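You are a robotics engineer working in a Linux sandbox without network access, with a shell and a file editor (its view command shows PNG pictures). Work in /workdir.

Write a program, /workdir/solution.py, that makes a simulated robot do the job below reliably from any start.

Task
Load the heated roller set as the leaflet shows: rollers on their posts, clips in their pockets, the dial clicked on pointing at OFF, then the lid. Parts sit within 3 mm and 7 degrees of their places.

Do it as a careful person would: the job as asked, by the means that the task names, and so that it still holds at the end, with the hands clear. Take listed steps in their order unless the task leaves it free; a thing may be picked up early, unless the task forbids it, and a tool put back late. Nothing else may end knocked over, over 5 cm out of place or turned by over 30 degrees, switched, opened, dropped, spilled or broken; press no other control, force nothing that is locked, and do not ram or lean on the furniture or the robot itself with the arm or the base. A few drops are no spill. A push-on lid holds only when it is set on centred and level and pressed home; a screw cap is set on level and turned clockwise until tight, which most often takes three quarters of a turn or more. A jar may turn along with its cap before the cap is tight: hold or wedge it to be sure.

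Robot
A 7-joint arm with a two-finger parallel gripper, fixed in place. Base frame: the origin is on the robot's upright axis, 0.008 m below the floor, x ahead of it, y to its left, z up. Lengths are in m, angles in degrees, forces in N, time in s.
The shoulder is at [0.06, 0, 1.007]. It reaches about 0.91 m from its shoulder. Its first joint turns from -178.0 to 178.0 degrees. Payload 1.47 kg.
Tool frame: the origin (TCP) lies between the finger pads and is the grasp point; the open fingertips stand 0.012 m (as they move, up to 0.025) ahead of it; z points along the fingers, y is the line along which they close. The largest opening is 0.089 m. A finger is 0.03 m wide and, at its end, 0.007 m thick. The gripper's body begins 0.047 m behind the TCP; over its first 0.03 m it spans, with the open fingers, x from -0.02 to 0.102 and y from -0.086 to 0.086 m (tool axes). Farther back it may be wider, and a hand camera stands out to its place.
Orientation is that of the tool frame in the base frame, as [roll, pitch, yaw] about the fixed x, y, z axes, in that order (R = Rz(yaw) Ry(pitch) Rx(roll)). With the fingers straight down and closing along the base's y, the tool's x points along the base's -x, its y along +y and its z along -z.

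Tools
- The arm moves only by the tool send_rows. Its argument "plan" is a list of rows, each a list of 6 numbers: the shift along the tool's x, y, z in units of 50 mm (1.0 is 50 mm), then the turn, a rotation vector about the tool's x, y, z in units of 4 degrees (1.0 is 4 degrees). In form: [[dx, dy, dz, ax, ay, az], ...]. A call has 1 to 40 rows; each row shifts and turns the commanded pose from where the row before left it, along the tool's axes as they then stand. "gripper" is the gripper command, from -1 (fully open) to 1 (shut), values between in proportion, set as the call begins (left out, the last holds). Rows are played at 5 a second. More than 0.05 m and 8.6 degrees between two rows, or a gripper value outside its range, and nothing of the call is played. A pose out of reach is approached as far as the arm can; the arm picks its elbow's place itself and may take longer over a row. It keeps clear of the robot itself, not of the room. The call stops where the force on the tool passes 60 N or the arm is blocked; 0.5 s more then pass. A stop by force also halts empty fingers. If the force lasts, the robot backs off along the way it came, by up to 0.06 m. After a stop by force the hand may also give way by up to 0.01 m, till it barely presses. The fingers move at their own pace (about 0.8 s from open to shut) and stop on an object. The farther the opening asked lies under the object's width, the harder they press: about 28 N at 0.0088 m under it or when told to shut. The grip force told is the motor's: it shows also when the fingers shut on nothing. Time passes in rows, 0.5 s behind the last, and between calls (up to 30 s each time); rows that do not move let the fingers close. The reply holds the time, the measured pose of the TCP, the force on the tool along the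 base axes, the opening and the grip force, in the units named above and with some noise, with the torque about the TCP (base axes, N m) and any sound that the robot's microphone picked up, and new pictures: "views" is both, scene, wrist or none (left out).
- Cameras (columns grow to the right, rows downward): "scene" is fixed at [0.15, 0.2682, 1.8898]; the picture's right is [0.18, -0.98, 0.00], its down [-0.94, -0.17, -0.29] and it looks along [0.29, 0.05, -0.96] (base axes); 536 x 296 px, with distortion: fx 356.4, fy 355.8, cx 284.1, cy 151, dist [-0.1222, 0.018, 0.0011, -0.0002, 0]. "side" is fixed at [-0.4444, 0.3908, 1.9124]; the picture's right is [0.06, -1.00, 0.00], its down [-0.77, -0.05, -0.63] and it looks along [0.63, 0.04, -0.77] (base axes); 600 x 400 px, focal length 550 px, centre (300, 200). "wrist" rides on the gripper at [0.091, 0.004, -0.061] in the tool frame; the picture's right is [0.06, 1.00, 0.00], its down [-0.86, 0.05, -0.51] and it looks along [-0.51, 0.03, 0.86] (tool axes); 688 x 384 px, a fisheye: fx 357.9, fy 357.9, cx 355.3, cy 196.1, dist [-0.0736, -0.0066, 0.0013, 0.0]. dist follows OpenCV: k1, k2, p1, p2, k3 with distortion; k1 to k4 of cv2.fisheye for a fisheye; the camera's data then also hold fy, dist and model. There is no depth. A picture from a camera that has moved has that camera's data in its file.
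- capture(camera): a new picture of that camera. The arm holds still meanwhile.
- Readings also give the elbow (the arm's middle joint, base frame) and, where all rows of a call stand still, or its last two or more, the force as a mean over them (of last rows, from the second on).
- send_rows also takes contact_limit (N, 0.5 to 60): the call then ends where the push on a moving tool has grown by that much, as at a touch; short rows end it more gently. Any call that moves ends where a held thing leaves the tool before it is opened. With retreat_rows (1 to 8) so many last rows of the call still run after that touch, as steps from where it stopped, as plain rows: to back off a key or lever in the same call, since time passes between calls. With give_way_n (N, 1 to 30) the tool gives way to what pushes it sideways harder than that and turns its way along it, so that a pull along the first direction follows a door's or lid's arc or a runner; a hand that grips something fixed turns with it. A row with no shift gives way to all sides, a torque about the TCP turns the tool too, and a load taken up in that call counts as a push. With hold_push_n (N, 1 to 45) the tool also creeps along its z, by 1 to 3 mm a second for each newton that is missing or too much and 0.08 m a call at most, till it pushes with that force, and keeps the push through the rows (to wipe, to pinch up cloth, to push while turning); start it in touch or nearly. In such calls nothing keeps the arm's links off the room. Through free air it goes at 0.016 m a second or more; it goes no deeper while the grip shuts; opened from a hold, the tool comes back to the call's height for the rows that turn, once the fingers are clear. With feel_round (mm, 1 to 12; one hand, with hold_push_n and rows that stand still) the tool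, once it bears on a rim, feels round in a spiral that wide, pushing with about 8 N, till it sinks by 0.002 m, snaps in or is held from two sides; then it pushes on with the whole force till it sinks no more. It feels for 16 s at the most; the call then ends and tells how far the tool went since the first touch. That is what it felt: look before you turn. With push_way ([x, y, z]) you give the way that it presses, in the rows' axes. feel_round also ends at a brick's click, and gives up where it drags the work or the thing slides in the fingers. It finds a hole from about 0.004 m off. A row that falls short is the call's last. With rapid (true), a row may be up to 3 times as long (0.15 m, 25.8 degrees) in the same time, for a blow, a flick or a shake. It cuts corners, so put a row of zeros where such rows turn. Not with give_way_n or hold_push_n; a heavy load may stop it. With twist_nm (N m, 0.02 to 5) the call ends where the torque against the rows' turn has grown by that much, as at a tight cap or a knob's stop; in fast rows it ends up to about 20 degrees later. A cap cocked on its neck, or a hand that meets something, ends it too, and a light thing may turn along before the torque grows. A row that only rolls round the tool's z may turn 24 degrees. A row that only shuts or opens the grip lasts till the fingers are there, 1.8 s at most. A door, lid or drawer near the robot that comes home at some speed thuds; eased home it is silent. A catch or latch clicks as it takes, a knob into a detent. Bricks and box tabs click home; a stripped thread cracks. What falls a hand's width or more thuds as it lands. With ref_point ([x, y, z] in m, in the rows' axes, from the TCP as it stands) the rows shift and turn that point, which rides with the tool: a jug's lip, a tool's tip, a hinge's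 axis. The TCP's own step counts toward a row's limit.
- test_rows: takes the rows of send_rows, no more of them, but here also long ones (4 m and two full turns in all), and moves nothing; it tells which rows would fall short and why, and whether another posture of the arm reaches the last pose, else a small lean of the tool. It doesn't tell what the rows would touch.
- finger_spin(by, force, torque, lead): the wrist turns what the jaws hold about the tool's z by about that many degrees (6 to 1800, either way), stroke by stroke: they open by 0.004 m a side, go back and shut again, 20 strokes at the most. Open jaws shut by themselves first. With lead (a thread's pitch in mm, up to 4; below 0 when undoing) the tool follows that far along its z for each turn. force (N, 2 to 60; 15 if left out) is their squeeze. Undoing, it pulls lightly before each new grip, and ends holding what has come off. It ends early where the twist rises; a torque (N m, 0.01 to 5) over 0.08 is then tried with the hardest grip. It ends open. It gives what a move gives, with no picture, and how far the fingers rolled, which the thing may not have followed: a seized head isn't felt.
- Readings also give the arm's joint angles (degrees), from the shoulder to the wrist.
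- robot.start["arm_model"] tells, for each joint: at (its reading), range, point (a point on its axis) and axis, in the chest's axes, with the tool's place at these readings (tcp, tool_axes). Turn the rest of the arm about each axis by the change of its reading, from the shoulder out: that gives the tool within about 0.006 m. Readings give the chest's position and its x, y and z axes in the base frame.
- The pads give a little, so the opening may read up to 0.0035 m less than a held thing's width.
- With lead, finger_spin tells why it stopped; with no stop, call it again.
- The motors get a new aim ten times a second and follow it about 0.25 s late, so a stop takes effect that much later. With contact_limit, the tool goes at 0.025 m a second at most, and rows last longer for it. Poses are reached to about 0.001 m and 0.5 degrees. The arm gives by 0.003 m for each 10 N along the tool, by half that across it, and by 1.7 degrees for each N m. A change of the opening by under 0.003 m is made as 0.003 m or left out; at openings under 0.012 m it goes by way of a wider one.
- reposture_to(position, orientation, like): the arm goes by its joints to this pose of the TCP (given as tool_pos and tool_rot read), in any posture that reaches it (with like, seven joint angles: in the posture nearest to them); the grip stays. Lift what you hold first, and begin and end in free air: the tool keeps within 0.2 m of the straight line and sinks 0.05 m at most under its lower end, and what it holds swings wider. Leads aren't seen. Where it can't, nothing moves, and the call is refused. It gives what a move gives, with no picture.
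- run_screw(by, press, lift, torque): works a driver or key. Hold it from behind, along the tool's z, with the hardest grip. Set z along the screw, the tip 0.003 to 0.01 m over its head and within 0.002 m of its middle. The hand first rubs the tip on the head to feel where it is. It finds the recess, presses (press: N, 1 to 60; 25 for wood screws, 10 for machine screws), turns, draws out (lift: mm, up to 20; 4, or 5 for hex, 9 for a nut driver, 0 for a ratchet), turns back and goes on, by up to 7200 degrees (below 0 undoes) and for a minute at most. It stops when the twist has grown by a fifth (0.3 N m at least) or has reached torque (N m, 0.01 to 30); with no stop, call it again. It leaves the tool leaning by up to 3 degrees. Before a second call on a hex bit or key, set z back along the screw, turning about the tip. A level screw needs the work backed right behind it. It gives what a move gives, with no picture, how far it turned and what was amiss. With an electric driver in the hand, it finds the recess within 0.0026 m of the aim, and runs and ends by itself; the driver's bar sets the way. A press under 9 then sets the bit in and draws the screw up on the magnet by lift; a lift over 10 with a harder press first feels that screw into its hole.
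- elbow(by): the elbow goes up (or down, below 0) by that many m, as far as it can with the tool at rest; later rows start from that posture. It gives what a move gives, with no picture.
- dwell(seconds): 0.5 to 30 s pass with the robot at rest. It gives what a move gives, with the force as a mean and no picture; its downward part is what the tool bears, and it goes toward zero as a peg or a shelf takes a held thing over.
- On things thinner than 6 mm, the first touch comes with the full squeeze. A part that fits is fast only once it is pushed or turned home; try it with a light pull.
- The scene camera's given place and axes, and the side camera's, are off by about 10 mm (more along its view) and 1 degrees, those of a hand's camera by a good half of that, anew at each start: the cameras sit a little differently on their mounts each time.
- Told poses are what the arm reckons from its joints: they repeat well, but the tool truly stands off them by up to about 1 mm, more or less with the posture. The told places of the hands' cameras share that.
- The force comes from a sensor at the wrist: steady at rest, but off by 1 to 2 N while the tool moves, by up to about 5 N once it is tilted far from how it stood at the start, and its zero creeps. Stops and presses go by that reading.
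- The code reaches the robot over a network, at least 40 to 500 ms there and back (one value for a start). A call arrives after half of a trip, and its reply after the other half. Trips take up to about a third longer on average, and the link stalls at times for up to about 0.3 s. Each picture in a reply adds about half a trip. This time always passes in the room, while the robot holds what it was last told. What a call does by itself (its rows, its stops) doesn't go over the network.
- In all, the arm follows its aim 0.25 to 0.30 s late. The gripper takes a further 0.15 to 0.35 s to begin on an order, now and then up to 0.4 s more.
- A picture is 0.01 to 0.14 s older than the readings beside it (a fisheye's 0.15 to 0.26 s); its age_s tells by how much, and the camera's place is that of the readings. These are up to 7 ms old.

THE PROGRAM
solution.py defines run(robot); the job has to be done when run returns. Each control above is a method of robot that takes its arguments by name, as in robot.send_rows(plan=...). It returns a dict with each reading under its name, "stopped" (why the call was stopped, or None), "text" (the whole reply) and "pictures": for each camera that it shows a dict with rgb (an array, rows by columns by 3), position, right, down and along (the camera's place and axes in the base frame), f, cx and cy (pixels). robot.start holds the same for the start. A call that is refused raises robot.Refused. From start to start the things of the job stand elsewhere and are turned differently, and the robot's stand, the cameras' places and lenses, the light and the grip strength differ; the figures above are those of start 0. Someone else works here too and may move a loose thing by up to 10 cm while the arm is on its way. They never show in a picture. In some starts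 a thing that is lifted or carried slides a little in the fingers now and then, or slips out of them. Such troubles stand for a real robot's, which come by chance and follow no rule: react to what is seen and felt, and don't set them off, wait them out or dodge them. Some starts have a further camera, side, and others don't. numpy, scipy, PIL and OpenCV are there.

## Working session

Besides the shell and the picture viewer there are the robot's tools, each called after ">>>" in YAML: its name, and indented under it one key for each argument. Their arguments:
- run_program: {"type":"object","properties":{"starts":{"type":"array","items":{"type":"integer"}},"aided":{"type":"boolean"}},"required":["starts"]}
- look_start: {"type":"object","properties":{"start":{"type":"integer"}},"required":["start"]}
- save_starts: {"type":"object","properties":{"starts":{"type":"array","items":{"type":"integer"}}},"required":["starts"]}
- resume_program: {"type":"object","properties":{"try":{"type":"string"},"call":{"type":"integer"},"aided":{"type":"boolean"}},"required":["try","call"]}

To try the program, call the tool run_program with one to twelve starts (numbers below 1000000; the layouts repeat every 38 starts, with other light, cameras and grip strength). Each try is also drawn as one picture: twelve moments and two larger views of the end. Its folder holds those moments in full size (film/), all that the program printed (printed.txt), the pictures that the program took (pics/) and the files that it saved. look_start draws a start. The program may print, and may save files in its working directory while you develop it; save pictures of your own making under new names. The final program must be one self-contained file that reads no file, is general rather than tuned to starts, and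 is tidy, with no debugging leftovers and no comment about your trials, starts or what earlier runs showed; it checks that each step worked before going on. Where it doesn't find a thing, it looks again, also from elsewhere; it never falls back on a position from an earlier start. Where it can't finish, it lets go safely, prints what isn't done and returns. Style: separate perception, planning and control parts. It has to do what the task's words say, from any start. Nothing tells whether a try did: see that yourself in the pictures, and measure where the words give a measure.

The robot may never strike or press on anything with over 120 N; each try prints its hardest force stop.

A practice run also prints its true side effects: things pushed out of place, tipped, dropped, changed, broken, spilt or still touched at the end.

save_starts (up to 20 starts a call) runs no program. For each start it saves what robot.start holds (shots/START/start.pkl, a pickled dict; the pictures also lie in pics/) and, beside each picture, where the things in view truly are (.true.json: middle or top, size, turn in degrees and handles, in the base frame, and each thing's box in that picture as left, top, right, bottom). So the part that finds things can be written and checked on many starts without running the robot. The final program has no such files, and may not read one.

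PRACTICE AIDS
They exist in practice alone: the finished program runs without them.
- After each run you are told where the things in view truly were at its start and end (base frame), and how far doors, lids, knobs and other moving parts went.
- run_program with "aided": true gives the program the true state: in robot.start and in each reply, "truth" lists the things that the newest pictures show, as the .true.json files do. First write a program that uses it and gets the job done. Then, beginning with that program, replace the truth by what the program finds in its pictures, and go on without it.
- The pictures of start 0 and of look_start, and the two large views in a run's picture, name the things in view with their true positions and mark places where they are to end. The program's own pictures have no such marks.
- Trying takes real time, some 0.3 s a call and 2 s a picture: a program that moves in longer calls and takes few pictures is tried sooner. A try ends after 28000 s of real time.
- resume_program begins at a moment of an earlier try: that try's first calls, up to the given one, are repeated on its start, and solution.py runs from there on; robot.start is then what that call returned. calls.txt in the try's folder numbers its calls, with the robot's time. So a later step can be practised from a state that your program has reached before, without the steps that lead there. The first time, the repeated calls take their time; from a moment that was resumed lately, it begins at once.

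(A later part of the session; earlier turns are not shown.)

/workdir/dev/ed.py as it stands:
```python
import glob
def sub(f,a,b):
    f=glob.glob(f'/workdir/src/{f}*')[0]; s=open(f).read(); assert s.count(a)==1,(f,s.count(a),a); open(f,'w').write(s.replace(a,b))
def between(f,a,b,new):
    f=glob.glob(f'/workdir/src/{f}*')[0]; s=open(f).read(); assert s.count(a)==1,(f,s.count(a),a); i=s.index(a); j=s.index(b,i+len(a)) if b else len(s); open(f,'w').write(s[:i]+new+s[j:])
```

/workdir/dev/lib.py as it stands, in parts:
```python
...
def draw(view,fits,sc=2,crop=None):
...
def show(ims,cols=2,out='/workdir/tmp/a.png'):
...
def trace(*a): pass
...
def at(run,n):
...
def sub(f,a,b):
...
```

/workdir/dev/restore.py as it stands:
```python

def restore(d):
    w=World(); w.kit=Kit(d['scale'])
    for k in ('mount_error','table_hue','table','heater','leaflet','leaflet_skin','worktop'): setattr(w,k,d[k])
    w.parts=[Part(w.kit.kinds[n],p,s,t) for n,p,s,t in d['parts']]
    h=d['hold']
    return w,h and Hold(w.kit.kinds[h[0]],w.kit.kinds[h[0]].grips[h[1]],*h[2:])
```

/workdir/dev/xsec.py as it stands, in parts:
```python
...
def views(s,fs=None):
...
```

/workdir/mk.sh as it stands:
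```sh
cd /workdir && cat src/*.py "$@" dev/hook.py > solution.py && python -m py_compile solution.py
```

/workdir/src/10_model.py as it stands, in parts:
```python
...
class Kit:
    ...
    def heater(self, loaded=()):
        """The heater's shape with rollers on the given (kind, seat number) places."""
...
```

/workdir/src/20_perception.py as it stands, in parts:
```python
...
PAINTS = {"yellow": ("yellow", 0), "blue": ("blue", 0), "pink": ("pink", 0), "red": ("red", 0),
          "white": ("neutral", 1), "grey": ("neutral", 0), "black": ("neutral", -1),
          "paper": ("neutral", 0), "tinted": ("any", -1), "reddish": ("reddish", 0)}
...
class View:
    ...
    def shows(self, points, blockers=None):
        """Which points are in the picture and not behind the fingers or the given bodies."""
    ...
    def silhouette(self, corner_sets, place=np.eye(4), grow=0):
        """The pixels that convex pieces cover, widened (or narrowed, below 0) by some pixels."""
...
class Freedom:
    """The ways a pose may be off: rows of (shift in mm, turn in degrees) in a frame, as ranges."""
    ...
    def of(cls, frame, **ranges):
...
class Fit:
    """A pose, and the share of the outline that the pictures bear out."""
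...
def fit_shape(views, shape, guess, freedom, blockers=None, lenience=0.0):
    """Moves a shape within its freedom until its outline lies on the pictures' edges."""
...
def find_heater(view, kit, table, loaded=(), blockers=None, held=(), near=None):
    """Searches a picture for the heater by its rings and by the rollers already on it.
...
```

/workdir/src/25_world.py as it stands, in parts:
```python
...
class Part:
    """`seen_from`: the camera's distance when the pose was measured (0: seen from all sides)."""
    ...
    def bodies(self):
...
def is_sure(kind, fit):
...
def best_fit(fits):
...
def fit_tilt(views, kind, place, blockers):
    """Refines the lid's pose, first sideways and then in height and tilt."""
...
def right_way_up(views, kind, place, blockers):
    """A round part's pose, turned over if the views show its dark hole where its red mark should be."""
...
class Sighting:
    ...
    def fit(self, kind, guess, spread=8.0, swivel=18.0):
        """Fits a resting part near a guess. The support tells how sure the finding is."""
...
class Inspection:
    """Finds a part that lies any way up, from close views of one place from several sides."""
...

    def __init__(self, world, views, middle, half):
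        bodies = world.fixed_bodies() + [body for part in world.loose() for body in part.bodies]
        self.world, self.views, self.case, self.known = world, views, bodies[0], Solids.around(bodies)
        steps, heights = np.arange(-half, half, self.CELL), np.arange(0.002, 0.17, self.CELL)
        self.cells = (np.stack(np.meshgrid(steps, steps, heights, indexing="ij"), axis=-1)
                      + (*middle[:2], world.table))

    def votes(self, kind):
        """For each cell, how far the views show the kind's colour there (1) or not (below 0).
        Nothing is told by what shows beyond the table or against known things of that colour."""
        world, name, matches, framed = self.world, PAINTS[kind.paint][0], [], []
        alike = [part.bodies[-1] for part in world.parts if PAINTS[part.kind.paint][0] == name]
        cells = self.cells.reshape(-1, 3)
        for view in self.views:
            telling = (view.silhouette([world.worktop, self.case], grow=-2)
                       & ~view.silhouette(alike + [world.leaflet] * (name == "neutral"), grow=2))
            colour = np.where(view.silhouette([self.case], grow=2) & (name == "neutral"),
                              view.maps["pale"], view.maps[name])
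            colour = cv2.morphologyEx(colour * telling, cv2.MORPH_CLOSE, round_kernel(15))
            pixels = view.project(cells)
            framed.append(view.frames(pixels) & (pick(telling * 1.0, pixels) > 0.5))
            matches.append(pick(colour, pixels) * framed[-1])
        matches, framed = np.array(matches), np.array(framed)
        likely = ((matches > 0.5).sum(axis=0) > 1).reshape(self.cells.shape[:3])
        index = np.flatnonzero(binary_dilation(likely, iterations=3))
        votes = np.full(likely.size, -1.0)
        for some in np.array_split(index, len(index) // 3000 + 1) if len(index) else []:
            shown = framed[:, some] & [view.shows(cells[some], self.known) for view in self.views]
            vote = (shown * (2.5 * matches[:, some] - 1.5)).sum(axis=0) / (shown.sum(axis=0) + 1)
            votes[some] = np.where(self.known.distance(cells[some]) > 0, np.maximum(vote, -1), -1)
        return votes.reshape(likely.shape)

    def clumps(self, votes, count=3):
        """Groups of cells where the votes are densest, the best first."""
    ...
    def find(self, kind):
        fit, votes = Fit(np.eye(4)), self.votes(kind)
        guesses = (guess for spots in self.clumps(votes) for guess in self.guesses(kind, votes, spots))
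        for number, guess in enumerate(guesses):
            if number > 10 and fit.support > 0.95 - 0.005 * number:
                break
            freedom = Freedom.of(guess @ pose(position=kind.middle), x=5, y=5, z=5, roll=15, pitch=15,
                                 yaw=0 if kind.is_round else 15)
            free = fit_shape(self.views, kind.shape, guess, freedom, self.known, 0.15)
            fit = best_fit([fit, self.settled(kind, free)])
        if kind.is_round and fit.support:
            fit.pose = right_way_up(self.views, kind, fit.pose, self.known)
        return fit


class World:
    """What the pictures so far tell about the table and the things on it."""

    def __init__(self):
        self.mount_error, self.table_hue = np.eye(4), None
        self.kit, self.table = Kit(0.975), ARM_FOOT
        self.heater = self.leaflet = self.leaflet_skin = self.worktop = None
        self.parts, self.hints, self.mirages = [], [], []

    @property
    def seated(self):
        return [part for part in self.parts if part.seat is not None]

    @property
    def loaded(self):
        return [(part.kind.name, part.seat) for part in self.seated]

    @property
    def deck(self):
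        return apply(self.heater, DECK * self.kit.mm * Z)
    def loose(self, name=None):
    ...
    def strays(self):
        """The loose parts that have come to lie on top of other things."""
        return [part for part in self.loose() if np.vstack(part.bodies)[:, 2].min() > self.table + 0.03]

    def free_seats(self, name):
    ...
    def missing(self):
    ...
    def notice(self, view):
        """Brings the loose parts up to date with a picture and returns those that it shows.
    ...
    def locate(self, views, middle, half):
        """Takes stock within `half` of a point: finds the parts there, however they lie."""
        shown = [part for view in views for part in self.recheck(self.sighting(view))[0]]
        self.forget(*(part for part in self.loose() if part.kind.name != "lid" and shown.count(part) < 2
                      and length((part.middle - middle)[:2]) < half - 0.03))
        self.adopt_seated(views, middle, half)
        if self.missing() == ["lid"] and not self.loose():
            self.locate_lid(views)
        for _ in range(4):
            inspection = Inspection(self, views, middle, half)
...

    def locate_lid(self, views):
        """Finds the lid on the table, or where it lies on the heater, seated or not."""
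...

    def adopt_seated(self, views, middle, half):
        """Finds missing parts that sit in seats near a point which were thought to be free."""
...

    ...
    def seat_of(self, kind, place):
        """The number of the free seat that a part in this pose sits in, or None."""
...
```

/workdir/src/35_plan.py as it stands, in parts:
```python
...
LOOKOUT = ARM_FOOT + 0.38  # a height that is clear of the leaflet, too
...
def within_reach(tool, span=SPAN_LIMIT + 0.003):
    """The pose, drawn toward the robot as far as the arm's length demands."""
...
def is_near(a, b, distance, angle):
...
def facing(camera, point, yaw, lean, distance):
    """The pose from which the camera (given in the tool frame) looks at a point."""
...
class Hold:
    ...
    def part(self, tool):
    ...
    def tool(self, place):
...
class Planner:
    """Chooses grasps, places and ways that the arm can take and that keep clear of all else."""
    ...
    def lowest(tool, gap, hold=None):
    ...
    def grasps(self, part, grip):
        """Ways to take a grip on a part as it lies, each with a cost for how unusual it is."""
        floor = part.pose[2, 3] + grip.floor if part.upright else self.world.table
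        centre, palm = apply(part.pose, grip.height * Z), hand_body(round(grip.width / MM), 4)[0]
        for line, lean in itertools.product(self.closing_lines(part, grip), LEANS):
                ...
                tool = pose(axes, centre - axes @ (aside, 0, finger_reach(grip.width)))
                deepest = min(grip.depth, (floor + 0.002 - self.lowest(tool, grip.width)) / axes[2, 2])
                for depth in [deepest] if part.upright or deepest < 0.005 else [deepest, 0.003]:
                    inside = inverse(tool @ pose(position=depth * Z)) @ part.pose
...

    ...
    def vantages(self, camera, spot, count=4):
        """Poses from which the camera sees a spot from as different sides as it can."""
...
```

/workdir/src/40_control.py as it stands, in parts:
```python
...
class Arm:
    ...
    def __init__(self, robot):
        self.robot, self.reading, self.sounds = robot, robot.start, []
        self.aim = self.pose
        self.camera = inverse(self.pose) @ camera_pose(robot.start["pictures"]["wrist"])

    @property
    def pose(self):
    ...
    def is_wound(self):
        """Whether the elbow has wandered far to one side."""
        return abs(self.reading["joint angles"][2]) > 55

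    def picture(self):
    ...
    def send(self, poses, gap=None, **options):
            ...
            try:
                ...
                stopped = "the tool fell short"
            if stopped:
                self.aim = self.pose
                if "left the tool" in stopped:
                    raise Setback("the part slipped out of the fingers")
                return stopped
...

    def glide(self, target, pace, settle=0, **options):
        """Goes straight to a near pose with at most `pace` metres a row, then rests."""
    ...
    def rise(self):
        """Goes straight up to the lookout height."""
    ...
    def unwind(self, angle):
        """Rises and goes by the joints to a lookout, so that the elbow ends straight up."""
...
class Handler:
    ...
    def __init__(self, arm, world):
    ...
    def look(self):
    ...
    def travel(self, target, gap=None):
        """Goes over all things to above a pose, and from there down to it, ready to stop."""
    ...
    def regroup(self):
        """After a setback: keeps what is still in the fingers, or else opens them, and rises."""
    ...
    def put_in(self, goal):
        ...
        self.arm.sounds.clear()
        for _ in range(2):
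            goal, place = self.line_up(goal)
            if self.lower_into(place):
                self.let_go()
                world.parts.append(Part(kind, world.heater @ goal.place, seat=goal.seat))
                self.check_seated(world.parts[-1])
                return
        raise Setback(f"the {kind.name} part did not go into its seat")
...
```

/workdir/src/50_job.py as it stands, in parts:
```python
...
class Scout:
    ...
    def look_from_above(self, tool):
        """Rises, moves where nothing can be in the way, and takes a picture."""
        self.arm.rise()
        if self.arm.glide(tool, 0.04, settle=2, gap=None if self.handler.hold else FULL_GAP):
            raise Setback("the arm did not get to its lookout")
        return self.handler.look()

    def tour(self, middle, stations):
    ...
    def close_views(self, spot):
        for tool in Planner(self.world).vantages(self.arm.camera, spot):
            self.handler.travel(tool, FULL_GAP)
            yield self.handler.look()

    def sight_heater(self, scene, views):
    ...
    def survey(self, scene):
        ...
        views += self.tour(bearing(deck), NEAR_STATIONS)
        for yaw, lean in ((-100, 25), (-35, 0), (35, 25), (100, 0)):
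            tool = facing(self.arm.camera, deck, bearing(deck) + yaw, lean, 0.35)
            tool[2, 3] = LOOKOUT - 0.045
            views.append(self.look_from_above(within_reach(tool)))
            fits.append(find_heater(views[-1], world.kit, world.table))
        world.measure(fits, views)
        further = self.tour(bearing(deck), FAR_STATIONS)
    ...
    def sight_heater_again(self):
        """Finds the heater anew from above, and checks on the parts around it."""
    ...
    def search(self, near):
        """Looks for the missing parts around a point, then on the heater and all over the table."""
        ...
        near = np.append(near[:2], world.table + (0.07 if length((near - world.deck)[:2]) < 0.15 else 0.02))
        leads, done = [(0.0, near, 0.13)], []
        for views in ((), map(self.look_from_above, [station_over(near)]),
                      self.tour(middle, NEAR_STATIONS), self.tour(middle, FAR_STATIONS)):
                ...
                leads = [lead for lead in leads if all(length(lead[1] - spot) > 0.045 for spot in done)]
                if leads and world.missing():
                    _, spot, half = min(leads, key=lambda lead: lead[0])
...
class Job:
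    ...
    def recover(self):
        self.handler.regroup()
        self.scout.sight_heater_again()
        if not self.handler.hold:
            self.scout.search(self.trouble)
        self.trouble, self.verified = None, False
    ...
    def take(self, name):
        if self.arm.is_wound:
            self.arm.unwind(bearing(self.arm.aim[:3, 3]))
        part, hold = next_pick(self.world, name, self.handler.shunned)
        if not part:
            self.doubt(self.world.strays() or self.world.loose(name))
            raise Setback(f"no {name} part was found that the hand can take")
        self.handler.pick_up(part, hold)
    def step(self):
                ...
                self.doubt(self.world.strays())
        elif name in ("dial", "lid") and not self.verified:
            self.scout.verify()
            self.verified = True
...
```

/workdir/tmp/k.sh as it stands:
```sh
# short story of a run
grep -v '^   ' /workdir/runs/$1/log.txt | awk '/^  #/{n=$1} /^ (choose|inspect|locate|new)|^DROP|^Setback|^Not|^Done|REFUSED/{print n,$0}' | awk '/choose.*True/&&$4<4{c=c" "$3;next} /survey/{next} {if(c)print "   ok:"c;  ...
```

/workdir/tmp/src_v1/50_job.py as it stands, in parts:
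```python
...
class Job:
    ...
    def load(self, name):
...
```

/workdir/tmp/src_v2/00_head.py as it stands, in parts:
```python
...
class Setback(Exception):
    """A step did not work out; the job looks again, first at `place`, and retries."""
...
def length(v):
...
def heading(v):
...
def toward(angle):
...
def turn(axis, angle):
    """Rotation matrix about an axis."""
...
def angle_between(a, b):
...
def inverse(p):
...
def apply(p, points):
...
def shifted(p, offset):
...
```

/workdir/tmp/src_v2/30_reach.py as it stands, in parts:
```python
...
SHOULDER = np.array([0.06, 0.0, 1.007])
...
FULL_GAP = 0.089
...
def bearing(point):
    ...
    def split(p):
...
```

View /workdir/tmp/a.png

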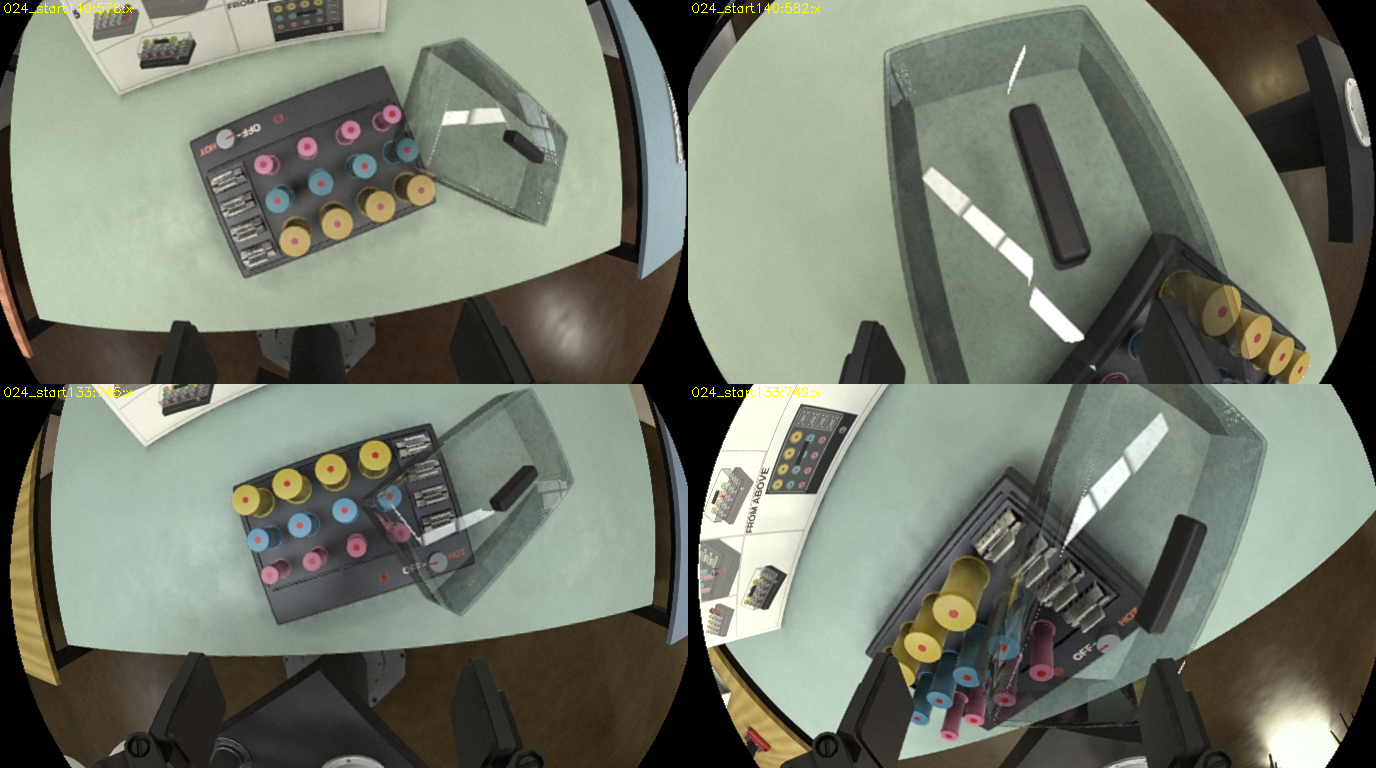

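```bash
cd /workdir && cp -r src tmp/src_v3 && cat > tmp/t.py <<'E'
exec(open('dev/lib.py').read())
ims=[]
for run,n in (('024_start140',578),('024_start140',582),('024_start133',745),('024_start133',749)):
    w,h,v=at(run,n); ims.append(v.maps['dark'])
show(ims)
E
python tmp/t.py; awk '/DROP lid 11/{f=1} f' runs/024_start140/log.txt | grep -E "inspect|picture|Setb" | head -60 | awk '/picture/{printf "%s ",$1;next}{print}'; echo; awk '/DROP lid 14/{f=1} f' runs/024_start133/log.txt | grep -E "inspect|picture|Setb" | head -60 | awk '/picture/{printf "%s ",$1;next}{print}'; ls runs/024_start133 | grep -v pkl
```

```text
Setback: the part slipped out of the fingers
#578  inspect [0.6989 0.0975 0.7626] 0.13
#580 #582 #584 #586 #589  inspect [ 0.6377 -0.0328  0.7626] 0.07
#591 #593 #595 #597  inspect [0.5766 0.2515 0.8057] 0.13
#599 #601 #603 #605  inspect [0.4661 0.3431 0.8057] 0.13
#607 #609 #611 #613 #616 #618 #620 #622 #624  inspect [0.7205 0.1387 0.7626] 0.07
#626 #628 #630 #632  inspect [0.654  0.1442 0.7626] 0.07
#635 #637 #639 #641  inspect [0.6911 0.0141 0.7626] 0.07
#644 #646 #648 #650 #653 #655 #657 #659 #661 #663 #665 #667 #669  inspect [0.633  0.1    0.7626] 0.07
#671 #673 #675 #677  inspect [0.6767 0.1851 0.7626] 0.07
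#680 #682 
Setback: the part slipped out of the fingers
#745  inspect [0.4464 0.3557 0.8181] 0.13
#747 #749 #751 #753 #756  inspect [0.4064 0.3318 0.8109] 0.13
#758 #760 #762 #764  inspect [0.4743 0.2847 0.7681] 0.07
#766 #768 #770 #772  inspect [0.2725 0.3807 0.8109] 0.13
#774 #776 #778 #780 #783 #785 #787 #789 #791  inspect [0.5146 0.3185 0.7681] 0.07
#793 #795 #797 #799  inspect [0.524  0.2619 0.7681] 0.07
#801 #803 #805 #807  inspect [0.4569 0.2304 0.7681] 0.07
#810 #812 #814 #816 #819 #821 #823 Setback: the arm did not get to its lookout
#826  inspect [0.4464 0.3557 0.8181] 0.13
#828 #830 #832 #834 #837  inspect [0.4065 0.3321 0.8109] 0.13
#839 #841 #843 #845  inspect [0.2726 0.381  0.8109] 0.13
calls.txt
film
film.png
log.txt
pics
printed.txt
solution.py
```

View /workdir/tmp/a.png

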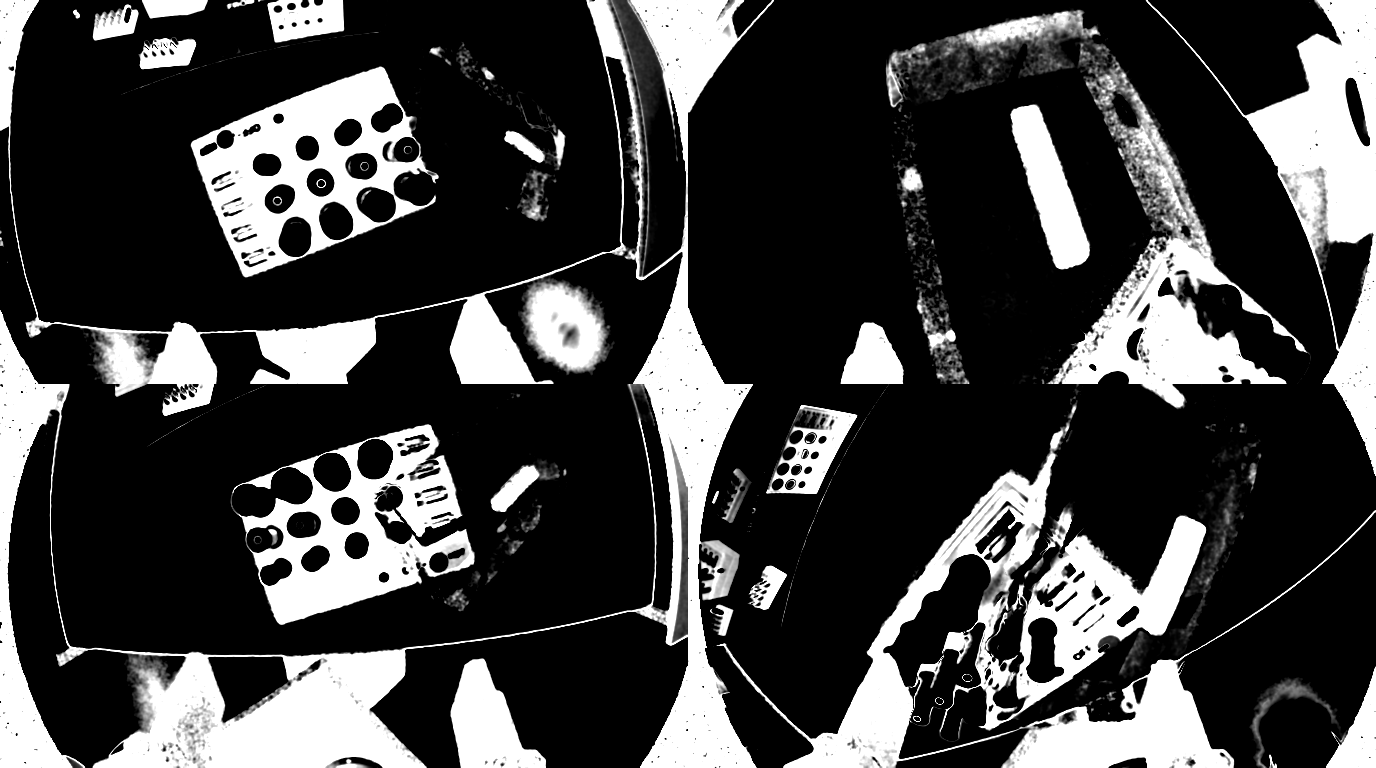

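```bash
cd /workdir && python - <<'E'
exec(open('dev/ed.py').read())
sub('25',"np.arange(0.002, 0.17, self.CELL)","np.arange(0.002, top, self.CELL)")
sub('25',"def __init__(self, world, views, middle, half):","def __init__(self, world, views, middle, half, top=0.17):")
sub('25','''        world, name, matches, framed = self.world, PAINTS[kind.paint][0], [], []
        alike = [part.bodies[-1] for part in world.parts if PAINTS[part.kind.paint][0] == name]
        cells = self.cells.reshape(-1, 3)
        for view in self.views:
            telling = (view.silhouette([world.worktop, self.case], grow=-2)
                       & ~view.silhouette(alike + [world.leaflet] * (name == "neutral"), grow=2))
''','''        world, cells, matches, framed = self.world, self.cells.reshape(-1, 3), [], []
        name = "dark" if kind.name == "lid" else PAINTS[kind.paint][0]
        alike = [part.bodies[-1] for part in world.parts if PAINTS[part.kind.paint][0] == name]
        alike += {"neutral": [world.leaflet], "dark": [world.leaflet, self.case]}.get(name, [])
        for view in self.views:
            telling = view.silhouette([world.worktop, self.case], grow=-2) & ~view.silhouette(alike, grow=2)
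''')
sub('25','''            fit.pose = right_way_up(self.views, kind, fit.pose, self.known)
        return fit

''','''            fit.pose = right_way_up(self.views, kind, fit.pose, self.known)
        return fit

    def lid_poses(self, kind):
        """Likely poses of the lid: from the line of its handle, and rolled about that line."""
        votes, cells, centre = self.votes(kind), self.cells.reshape(-1, 3), kind.hull[-1].mean(axis=0)
        for spots in self.clumps(votes, 2):
            middle, solid = spots.mean(axis=0), cells[votes.ravel() > 0.4]
            for _ in range(3):
                axis = np.linalg.eigh(np.cov(spots.T))[1][:, 2]
                near = (length(solid - middle) < 0.055) & (length(np.cross(solid - middle, axis)) < 0.02)
                spots = solid[near] if near.sum() > 50 else spots
                middle = spots.mean(axis=0)
            level = turn(Z, heading(axis)) @ turn(Y, angle_between(axis, Z) - 90)
            for roll in range(-40, 41, 10):
                rotation = level @ turn(X, roll)
                place = pose(rotation, middle - rotation @ centre)
                for ranges in (dict(roll=8, pitch=7, yaw=7), dict(x=5, y=4, z=5, roll=3, pitch=2, yaw=2)):
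                    freedom = Freedom.of(place @ pose(position=centre), **ranges)
                    place = fit_shape(self.views, kind.shape, place, freedom, self.known, 0.3).pose
                yield place

''')
E
cat > tmp/t.py <<'E'
exec(open('dev/lib.py').read())
ims=[]
for run,ns,spot in (('024_start140',(578,616,618,620,622,624),(.69,.1)),('024_start140',(580,582,584,586),(.69,.1)),('024_start133',(745,783,785,787,789,791),(.44,.35)),('024_start133',(747,749,751,753),(.44,.35)),('024_start133',(656,658,660,662,664),None)):
    vs=[at(run,n)[2] for n in ns]; w=at(run,ns[0])[0]; k=w.kit.kinds['lid']; t=time.time()
    if spot is None: spot=vs[0].tool[:2,3]
    I=Inspection(w,vs,np.array([*spot,0]),.2,.22)
    fits=[fit_tilt(vs,k,p,I.known) for p in I.lid_poses(k)]
    print(run,[round(f.support,2) for f in fits],round(time.time()-t,1))
    if not fits: continue
    f=best_fit(fits); print(apply(f.pose,k.hull[-1].mean(0)),f.pose[2,:3],heading(f.pose[:3,0]),np.vstack(Part(k,f.pose).bodies)[:,2].min()-w.table)
    ims.append(draw(vs[0],[fit_shape(vs[:1],k.shape,f.pose,Freedom.of(f.pose,x=.1),I.known)],1))
show(ims)
E
python tmp/t.py
```

```text
024_start140 [np.float64(0.31), np.float64(0.4), np.float64(0.8), np.float64(0.8), np.float64(0.8), np.float64(0.8), np.float64(0.8), np.float64(0.33), np.float64(0.35), np.float64(0.23), np.float64(0.22), np.float64(0.22), np.float64(0.22), np.float64(0.23), np.float64(0.21), np.float64(0.23), np.float64(0.24), np.float64(0.23)] 10.1
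[0.672 0.091 0.867] [-0.356  0.003  0.935] -79.7383295640314 -0.001529319742938684
024_start140 [np.float64(0.36), np.float64(0.35), np.float64(0.46), np.float64(0.92), np.float64(0.92), np.float64(0.92), np.float64(0.44), np.float64(0.43), np.float64(0.38), np.float64(0.36), np.float64(0.33), np.float64(0.33), np.float64(0.33), np.float64(0.31), np.float64(0.29), np.float64(0.28), np.float64(0.29), np.float64(0.29)] 9.4
[0.673 0.091 0.869] [ 0.359 -0.     0.933] 100.06607470495182 -0.00027418002901502536
024_start133 [np.float64(0.41), np.float64(0.8), np.float64(0.8), np.float64(0.8), np.float64(0.8), np.float64(0.42), np.float64(0.32), np.float64(0.28), np.float64(0.28), np.float64(0.32), np.float64(0.31), np.float64(0.31), np.float64(0.31), np.float64(0.29), np.float64(0.33), np.float64(0.35), np.float64(0.33), np.float64(0.31)] 9.0
[0.505 0.282 0.878] [ 0.238 -0.27   0.933] -177.44118653568847 0.0003086054349497047
024_start133 [np.float64(0.41), np.float64(0.86), np.float64(0.86), np.float64(0.86), np.float64(0.86), np.float64(0.46), np.float64(0.34), np.float64(0.34), np.float64(0.35), np.float64(0.22), np.float64(0.23), np.float64(0.23), np.float64(0.3), np.float64(0.29), np.float64(0.27), np.float64(0.25), np.float64(0.21), np.float64(0.21)] 8.0
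[0.506 0.283 0.878] [ 0.238 -0.27   0.933] -177.3648620266701 0.0003242113448800321
024_start133 [np.float64(0.21), np.float64(0.18), np.float64(0.18), np.float64(0.2), np.float64(0.19), np.float64(0.19), np.float64(0.18), np.float64(0.17), np.float64(0.17)] 4.8
[0.487 0.312 0.759] [ 0.518 -0.513  0.685] 23.01240982149901 -0.15326197020775678
```

View /workdir/tmp/a.png

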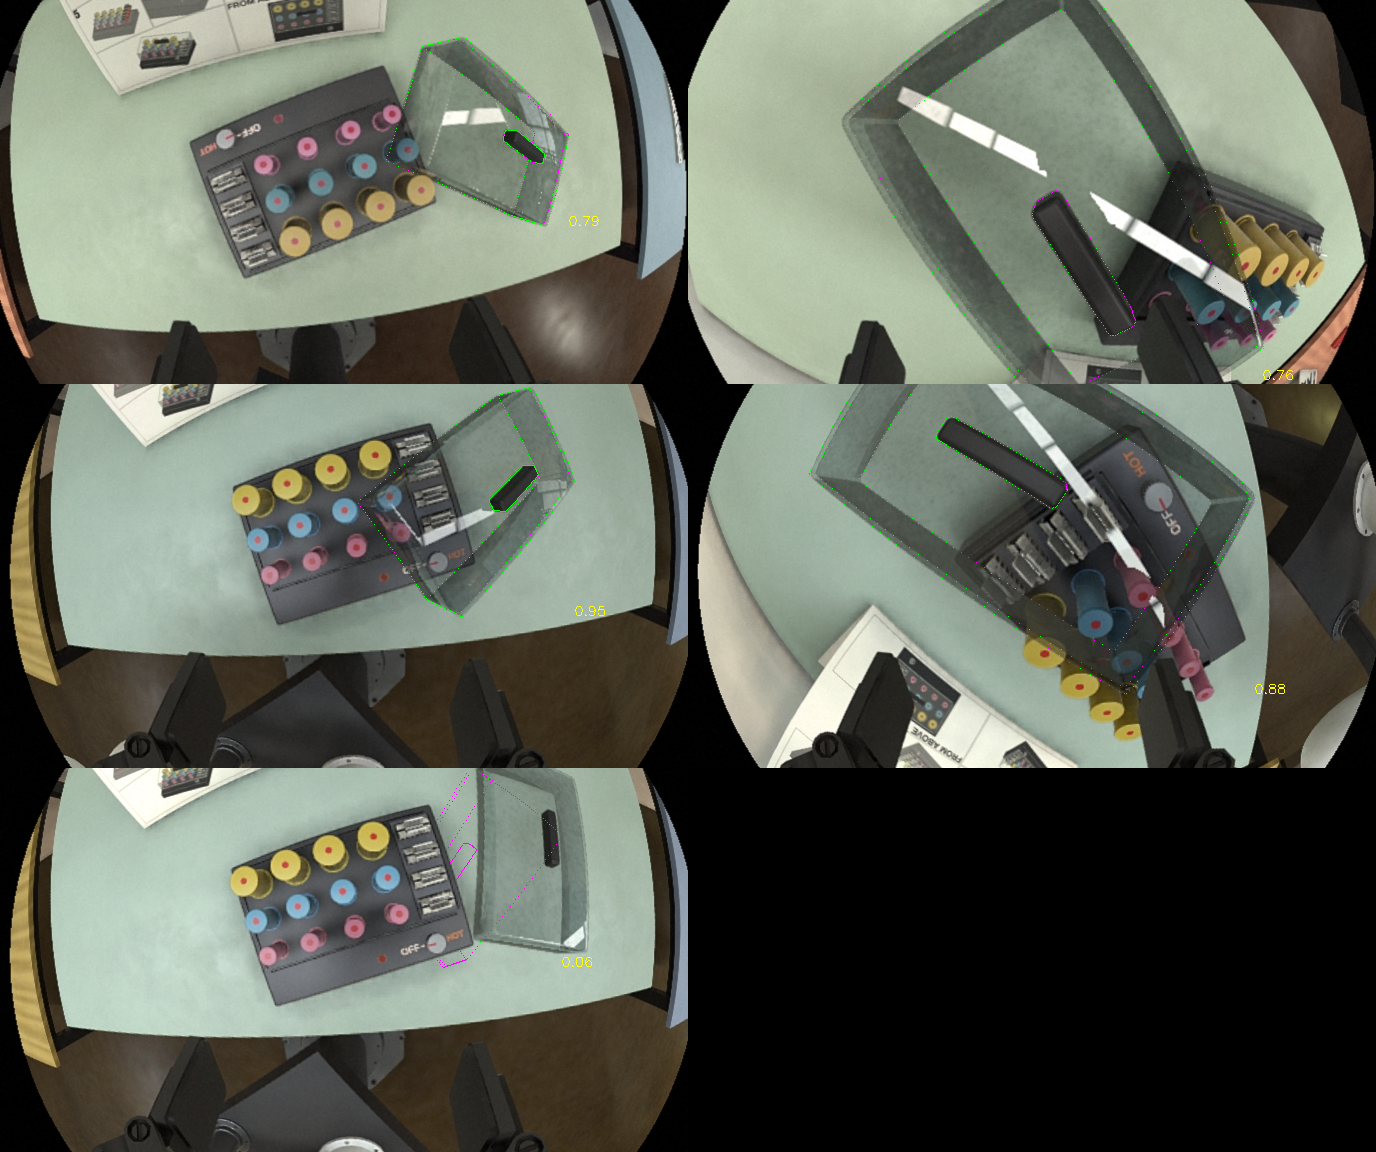

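```bash
cd /workdir && python - <<'E'
exec(open('dev/ed.py').read())
sub('25','''        if self.missing() == ["lid"] and not self.loose():
            self.locate_lid(views)
''','')
between('25','    def locate_lid(self, views):','    def adopt_seated','''    def locate_lid(self, views, middle):
        """Finds the lid near a point: on the table, leaning on something, or on the heater."""
        kind, screens = self.kit.kinds["lid"], self.screens()
        for view in views:
            self.notice(view)
        if "lid" not in self.missing():
            return
        guesses = list(Inspection(self, views, middle, 0.24, 0.22).lid_poses(kind))
        over_seat = shifted(self.heater @ kind.seats[0], 0.006 * Z)
        freedom = Freedom.of(over_seat @ pose(position=kind.middle), x=18, y=18, z=8, roll=7, pitch=4, yaw=7)
        guesses.append(fit_shape(views, kind.shape, over_seat, freedom).pose)
        fits = [fit_tilt(views, kind, guess, screens) for guess in guesses
                if sum(view.shows(apply(guess, kind.core)).mean() > 0.5 for view in views) > 1]
        fit = best_fit(fits + [Fit(over_seat)])
        trace("locate", kind.name, apply(fit.pose, kind.middle), fit.pose[2, :3], fit.support)
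        if is_sure(kind, fit):
            self.parts.append(Part(kind, fit.pose, 0.0, self.seat_of(kind, fit.pose)))

''')
sub('25','''        """The loose parts that have come to lie on top of other things."""
        return [part for part in self.loose() if np.vstack(part.bodies)[:, 2].min() > self.table + 0.03]
''','''        """The loose parts that lie on top of other things, and the lid if it leans on them."""
        return [part for part in self.loose() if np.vstack(part.bodies)[:, 2].min() > self.table + 0.03
                or part.kind.name == "lid" and part.pose[2, 3] > self.table + 0.01]
''')
sub('35','''        floor = part.pose[2, 3] + grip.floor if part.upright else self.world.table
''','''        floors = [pose(position=-self.world.table * Z)]
        if part.upright or part.kind.name == "lid":
            floors.append(shifted(inverse(part.pose), -grip.floor * Z))
''')
sub('35','''                deepest = min(grip.depth, (floor + 0.002 - self.lowest(tool, grip.width)) / axes[2, 2])
''','''                deepest = min(grip.depth, *((self.lowest(over, grip.width) - 0.002) / max(-over[2, 2], 0.1)
                                            for over in floors @ tool))
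''')
# elbow
sub('40','''        """Whether the elbow has wandered far to one side."""
        return abs(self.reading["joint angles"][2]) > 55
''','''        """Whether the elbow has wandered far to one side, or the joints have held a move back."""
        aside = (self.reading["elbow"] - SHOULDER) @ toward(bearing(self.pose[:3, 3]) + 90)
        return self.was_held_back or abs(self.reading["joint angles"][2]) > 55 or abs(aside) > 0.22
''')
sub('40','''        self.aim = self.pose
        self.camera =''','''        self.aim, self.was_held_back = self.pose, False
        self.camera =''')
sub('40','''            if stopped:
                self.aim = self.pose
''','''            if stopped:
                self.aim = self.pose
                self.was_held_back |= "fell short" in stopped or "blocked" in stopped
''')
sub('40','''                self.aim = self.pose
                return

''','''                self.aim, self.was_held_back = self.pose, False
                return

    def keep_limber(self):
        if self.is_wound:
            self.unwind(bearing(self.aim[:3, 3]))

''')
sub('50','''        if self.arm.is_wound:
            self.arm.unwind(bearing(self.arm.aim[:3, 3]))
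''','''        self.arm.keep_limber()
''')
sub('50','''        self.handler.regroup()
        self.scout.sight_heater_again()''','''        self.handler.regroup()
        if self.arm.was_held_back:
            self.arm.keep_limber()
        self.scout.sight_heater_again()''')
sub('50','''        for tool in Planner(self.world).vantages(self.arm.camera, spot):
            self.handler.travel(tool, FULL_GAP)
            yield self.handler.look()
''','''        """Close pictures of a spot from several sides. A side that the arm fails to reach is left out."""
        self.arm.keep_limber()
        for tool in Planner(self.world).vantages(self.arm.camera, spot):
            with contextlib.suppress(Setback):
                self.handler.travel(tool, FULL_GAP)
            if is_near(self.arm.pose, tool, 0.02, 4):
                yield self.handler.look()
            if self.arm.was_held_back:
                self.arm.keep_limber()

    def high_views(self, spot):
        for yaw, lean in ((-100, 25), (-35, 0), (35, 25), (100, 0)):
            tool = facing(self.arm.camera, spot, bearing(spot) + yaw, lean, 0.35)
            tool[2, 3] = LOOKOUT - 0.045
            yield self.look_from_above(within_reach(tool))
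''')
sub('50','''        for yaw, lean in ((-100, 25), (-35, 0), (35, 25), (100, 0)):
            tool = facing(self.arm.camera, deck, bearing(deck) + yaw, lean, 0.35)
            tool[2, 3] = LOOKOUT - 0.045
            views.append(self.look_from_above(within_reach(tool)))
            fits.append(find_heater(views[-1], world.kit, world.table))
''','''        for view in self.high_views(deck):
            views.append(view)
            fits.append(find_heater(view, world.kit, world.table))
''')
sub('50','''        self.arm.rise()
        if self.arm.glide(tool, 0.04, settle=2, gap=None if self.handler.hold else FULL_GAP):
            raise Setback("the arm did not get to its lookout")
        return self.handler.look()
''','''        for _ in range(2):
            self.arm.rise()
            if not self.arm.glide(tool, 0.04, settle=2, gap=None if self.handler.hold else FULL_GAP):
                return self.handler.look()
            self.arm.keep_limber()
        raise Setback("the arm did not get to its lookout")
''')
sub('50','''        leads, done = [(0.0, near, 0.13)], []
''','''        for spot in (near, world.deck):
            if "lid" in world.missing():
                world.locate_lid(list(self.high_views(spot)), spot)
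        leads, done = [(0.0, near, 0.13)], []
''')
sub('50','''                if leads and world.missing():''','''                if leads and set(world.missing()) - {"lid"}:''')
sub('50','''        elif name in ("dial", "lid") and not self.verified:
''','''        elif name in ("dial", "lid") and self.world.strays():
            self.take(None)
        elif name in ("dial", "lid") and not self.verified:
''')
sub('50','''raise Setback(f"no {name} part was found that the hand can take")''','''raise Setback(f"no {name or 'fallen'} part was found that the hand can take")''')
E
sh mk.sh; grep -h "blocked" runs/02*/log.txt | sed 's/.*q=/q=/' | cut -c1-140 | sort | uniq -c | sort -rn | head; grep -hc "repo" runs/020*/log.txt | tr '\n' ' '
python - <<'E'
exec(open('/workdir/dev/lib.py').read())
for d in sorted(glob.glob('/workdir/runs/020*')):
    a=[]
    for f in sorted(glob.glob(d+'/p*.pkl'))[::3]:
        r,c=pickle.load(open(f,'rb')); a.append((r['elbow']-SHOULDER)@toward(bearing(r['tool_pos'])+90))
    print(d[-9:],np.quantile(a,[0,.1,.5,.9,1]))
E
```

```text
      1 q=[110, 73, -6, 56, -58, 99, 134] stopped in row 1: the arm was blocked (hand on something outside); the {'stops so far': 3}
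      1 q=[110, 73, -6, 56, -58, 100, 134] stopped in row 2: the arm was blocked (hand on something outside); the {'stops so far': 1}
      1 q=[110, 73, -6, 56, -58, 100, 134] stopped in row 1: the arm was blocked (hand on something outside); the {'stops so far': 2}
      1 q=[-61, -24, 162, 73, 5, 82, 131] stopped in row 7: the arm was blocked (arm near the robot's body); the {'stops so far': 1}
2 2 2 3 9 2 5 2 3 2 3 2 20_start0 [-0.056 -0.038 -0.007  0.002  0.041]
_start117 [-0.116 -0.085 -0.029  0.004  0.046]
_start119 [-0.132 -0.067 -0.047  0.013  0.029]
_start120 [-0.185 -0.117 -0.007  0.091  0.196]
_start121 [-0.135 -0.097 -0.009  0.012  0.019]
_start122 [-0.047 -0.013  0.001  0.061  0.069]
_start123 [-0.271 -0.001  0.     0.047  0.132]
_start124 [-0.183 -0.046  0.003  0.05   0.127]
_start125 [-0.106 -0.051 -0.003  0.053  0.117]
0_start13 [-0.115 -0.062 -0.044  0.016  0.104]
0_start39 [-0.197 -0.112 -0.059  0.006  0.03 ]
0_start51 [-0.161 -0.079 -0.04  -0.013  0.013]
```

```bash
cd /workdir && for s in 139 141 137; do echo == $s; sh tmp/k.sh 024_start$s 200 | grep -v inspect | grep -v "0.02\] \[0. 0. 1.\] 0.0" | head -32; done; echo; grep -B3 "DROP clip 11" runs/024_start136/log.txt | cut -c1-150;  python - <<'E'
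exec(open('/workdir/dev/lib.py').read())
import re
# real slips: where and how high
for f in sorted(glob.glob('/workdir/runs/0*/log.txt')):
    L=open(f).read().split('\n'); kind=None
    for i,l in enumerate(L):
        if l.startswith(' choose'): kind=l.split()[1]; at_=l
        if 'left the tool' in l:
            print(f.split('/')[3],at_[8:50],re.search(r'#\d+.*?p=\[.*?\]',l).group(0),re.search(r'row \d+',l).group(0) if 'row' in l else '')
E
```

```text
== 139
#220 clip part does not lie as it seemed to
 ok: clip clip clip
#270 DROP clip 8 34 270
#283 locate clip [0.2 0.48 0.74] [-0.02 1. -0.08] 0.92
 ok: clip
#306 choose clip 7.74 [0.2 0.48 0.74] False
 ok: clip dial
#350 DROP dial 8 31 350
#363 locate dial [0.1 0.54 0.74] [-0.03 -0.02 1. ] 0.93
 ok: dial dial
#388 locate dial [0. 0. 0.01] [0. 0. 1.] 0.0
#399 locate dial [0.35 0.38 0.78] [0.05 0.32 0.94] 0.63
#407 locate dial [0.49 0.3 0.78] [-0.15 -0.11 0.98] 0.62
#438 no dial part was found that hand can take
#449 locate dial [0.4 0.35 0.78] [0.15 0.15 0.98] 0.62
#460 locate dial [0.49 0.3 0.79] [-0.01 0.99 0.11] 0.62
#468 locate dial [0.35 0.38 0.78] [-0.09 -0.01 1. ] 0.67
#499 no dial part was found that hand can take
#510 locate dial [0.4 0.35 0.79] [ 0.11 0.26 -0.96] 0.64
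#521 locate dial [0.49 0.3 0.78] [-0.06 -0.18 0.98] 0.62
#529 locate dial [0.35 0.38 0.78] [0.02 0.33 0.94] 0.68
#560 no dial part was found that hand can take
#571 locate dial [0.4 0.35 0.78] [-0.04 0.48 0.88] 0.6
#582 locate dial [0.35 0.37 0.78] [-0.04 0.37 0.93] 0.63
#590 locate dial [0.51 0.15 0.79] [-0.07 0.93 -0.36] 0.53
#621 no dial part was found that hand can take
#632 locate dial [0.4 0.35 0.78] [ 0.09 -0.09 -0.99] 0.61
#643 locate dial [0.51 0.15 0.79] [0.04 0.99 0.13] 0.59
#651 locate dial [0.35 0.37 0.78] [0.03 0.27 0.96] 0.67
#682 no dial part was found that hand can take
#693 locate dial [0.4 0.35 0.79] [-0.02 0.75 0.66] 0.62
#704 locate dial [0.5 0.15 0.8 ] [-0.01 0.97 -0.23] 0.55
== 141
#36 DROP large 10 20 36
#49 locate large [0. 0. 0.03] [0. 0. 1.] 0.0
#52 new large [0.86 0.4 0.76] 0.97
#52 new medium [0.3 0.48 0.76] 0.65
 ok: large large large
#100 no large part was found that hand can take
#109 locate large [0.87 0.41 0.75] [-0.02 1. -0. ] 1.04
#109 no large part was found that hand can take
#118 locate large [0.87 0.41 0.75] [-0. 1. -0.] 1.03
#118 no large part was found that hand can take
#127 locate large [0.87 0.41 0.75] [-0. 1. -0.] 1.02
#129 no large part was found that hand can take
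#137 locate large [0.87 0.41 0.75] [-0.01 1. -0. ] 1.01
#137 no large part was found that hand can take
#146 locate large [0.87 0.42 0.75] [0. 1. 0.] 1.01
#146 no large part was found that hand can take
#155 locate large [0.87 0.42 0.75] [0.01 1. 0. ] 1.0
#157 no large part was found that hand can take
#165 locate large [0.87 0.41 0.75] [0.01 1. 0. ] 1.01
#165 no large part was found that hand can take
#174 locate large [0.87 0.42 0.75] [-0. 1. -0.] 1.01
#174 no large part was found that hand can take
#183 locate large [0.87 0.41 0.75] [-0. 1. -0.] 1.0
#185 no large part was found that hand can take
#185 Not done: 1 x large, 4 x medium, 4 x small, 4 x clip, 1 x dial, 1 x lid, dial's click
== 137
#68 DROP large 5 15 68
#81 locate large [0.73 0.28 0.75] [-0.02 1. 0. ] 0.95
 ok: large
#97 choose large 6.89 [0.73 0.28 0.75] False
 ok: large
#122 DROP large 11 16 122
#135 locate large [0. 0. 0.03] [0. 0. 1.] 0.0
#146 locate large [0. 0. 0.03] [0. 0. 1.] 0.0
#155 locate large [0. 0. 0.03] [0. 0. 1.] 0.0
#185 no large part was found that hand can take
#195 locate large [0. 0. 0.03] [0. 0. 1.] 0.0
#206 locate large [0. 0. 0.03] [0. 0. 1.] 0.0
#215 locate large [0. 0. 0.03] [0. 0. 1.] 0.0
#245 no large part was found that hand can take
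#255 locate large [0. 0. 0.03] [0. 0. 1.] 0.0
#266 locate large [0. 0. 0.03] [0. 0. 1.] 0.0
#274 locate large [0. 0. 0.03] [0. 0. 1.] 0.0
#297 new clip [0.32 0.59 0.75] 0.51
#304 no large part was found that hand can take
#314 locate large [0. 0. 0.03] [0. 0. 1.] 0.0
#317 new clip [0.32 0.6 0.75] 0.59
#325 locate large [0. 0. 0.03] [0. 0. 1.] 0.0
#334 locate large [0. 0. 0.03] [0. 0. 1.] 0.0
#357 new clip [0.32 0.6 0.75] 0.51
#364 no large part was found that hand can take
#374 locate large [0. 0. 0.03] [0. 0. 1.] 0.0
#377 new dial [0.18 0.58 0.74] 0.55
#385 locate large [0. 0. 0.03] [0. 0. 1.] 0.0
#393 locate large [0. 0. 0.03] [0. 0. 1.] 0.0
#423 no large part was found that hand can take
#433 locate large [0. 0. 0.03] [0. 0. 1.] 0.0
#444 locate large [0. 0. 0.03] [0. 0. 1.] 0.0

   miss [ 0.37 -0.03  0.6 ]
  #410 t=852.2 send3 {'gripper': 0.29} p=[0.2253, 0.3712, 0.9025] r=[171.3, 7.8, 24.5] F=[-0.16, -0.23, -0.73] gap=0.0315 g=0.1 q=[64, 1, 2, 125, -2, 
   miss [0.17 0.07 0.5 ]
DROP clip 11 24 410
012_start39 clip 0.04 [0.44 0.46 0.76] False #332 t=594.2 send18  p=[0.4426, 0.4631, 0.913] row 9Traceback (most recent call last):
  File "<stdin>", line 9, in <module>
AttributeError: 'NoneType' object has no attribute 'group'
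```

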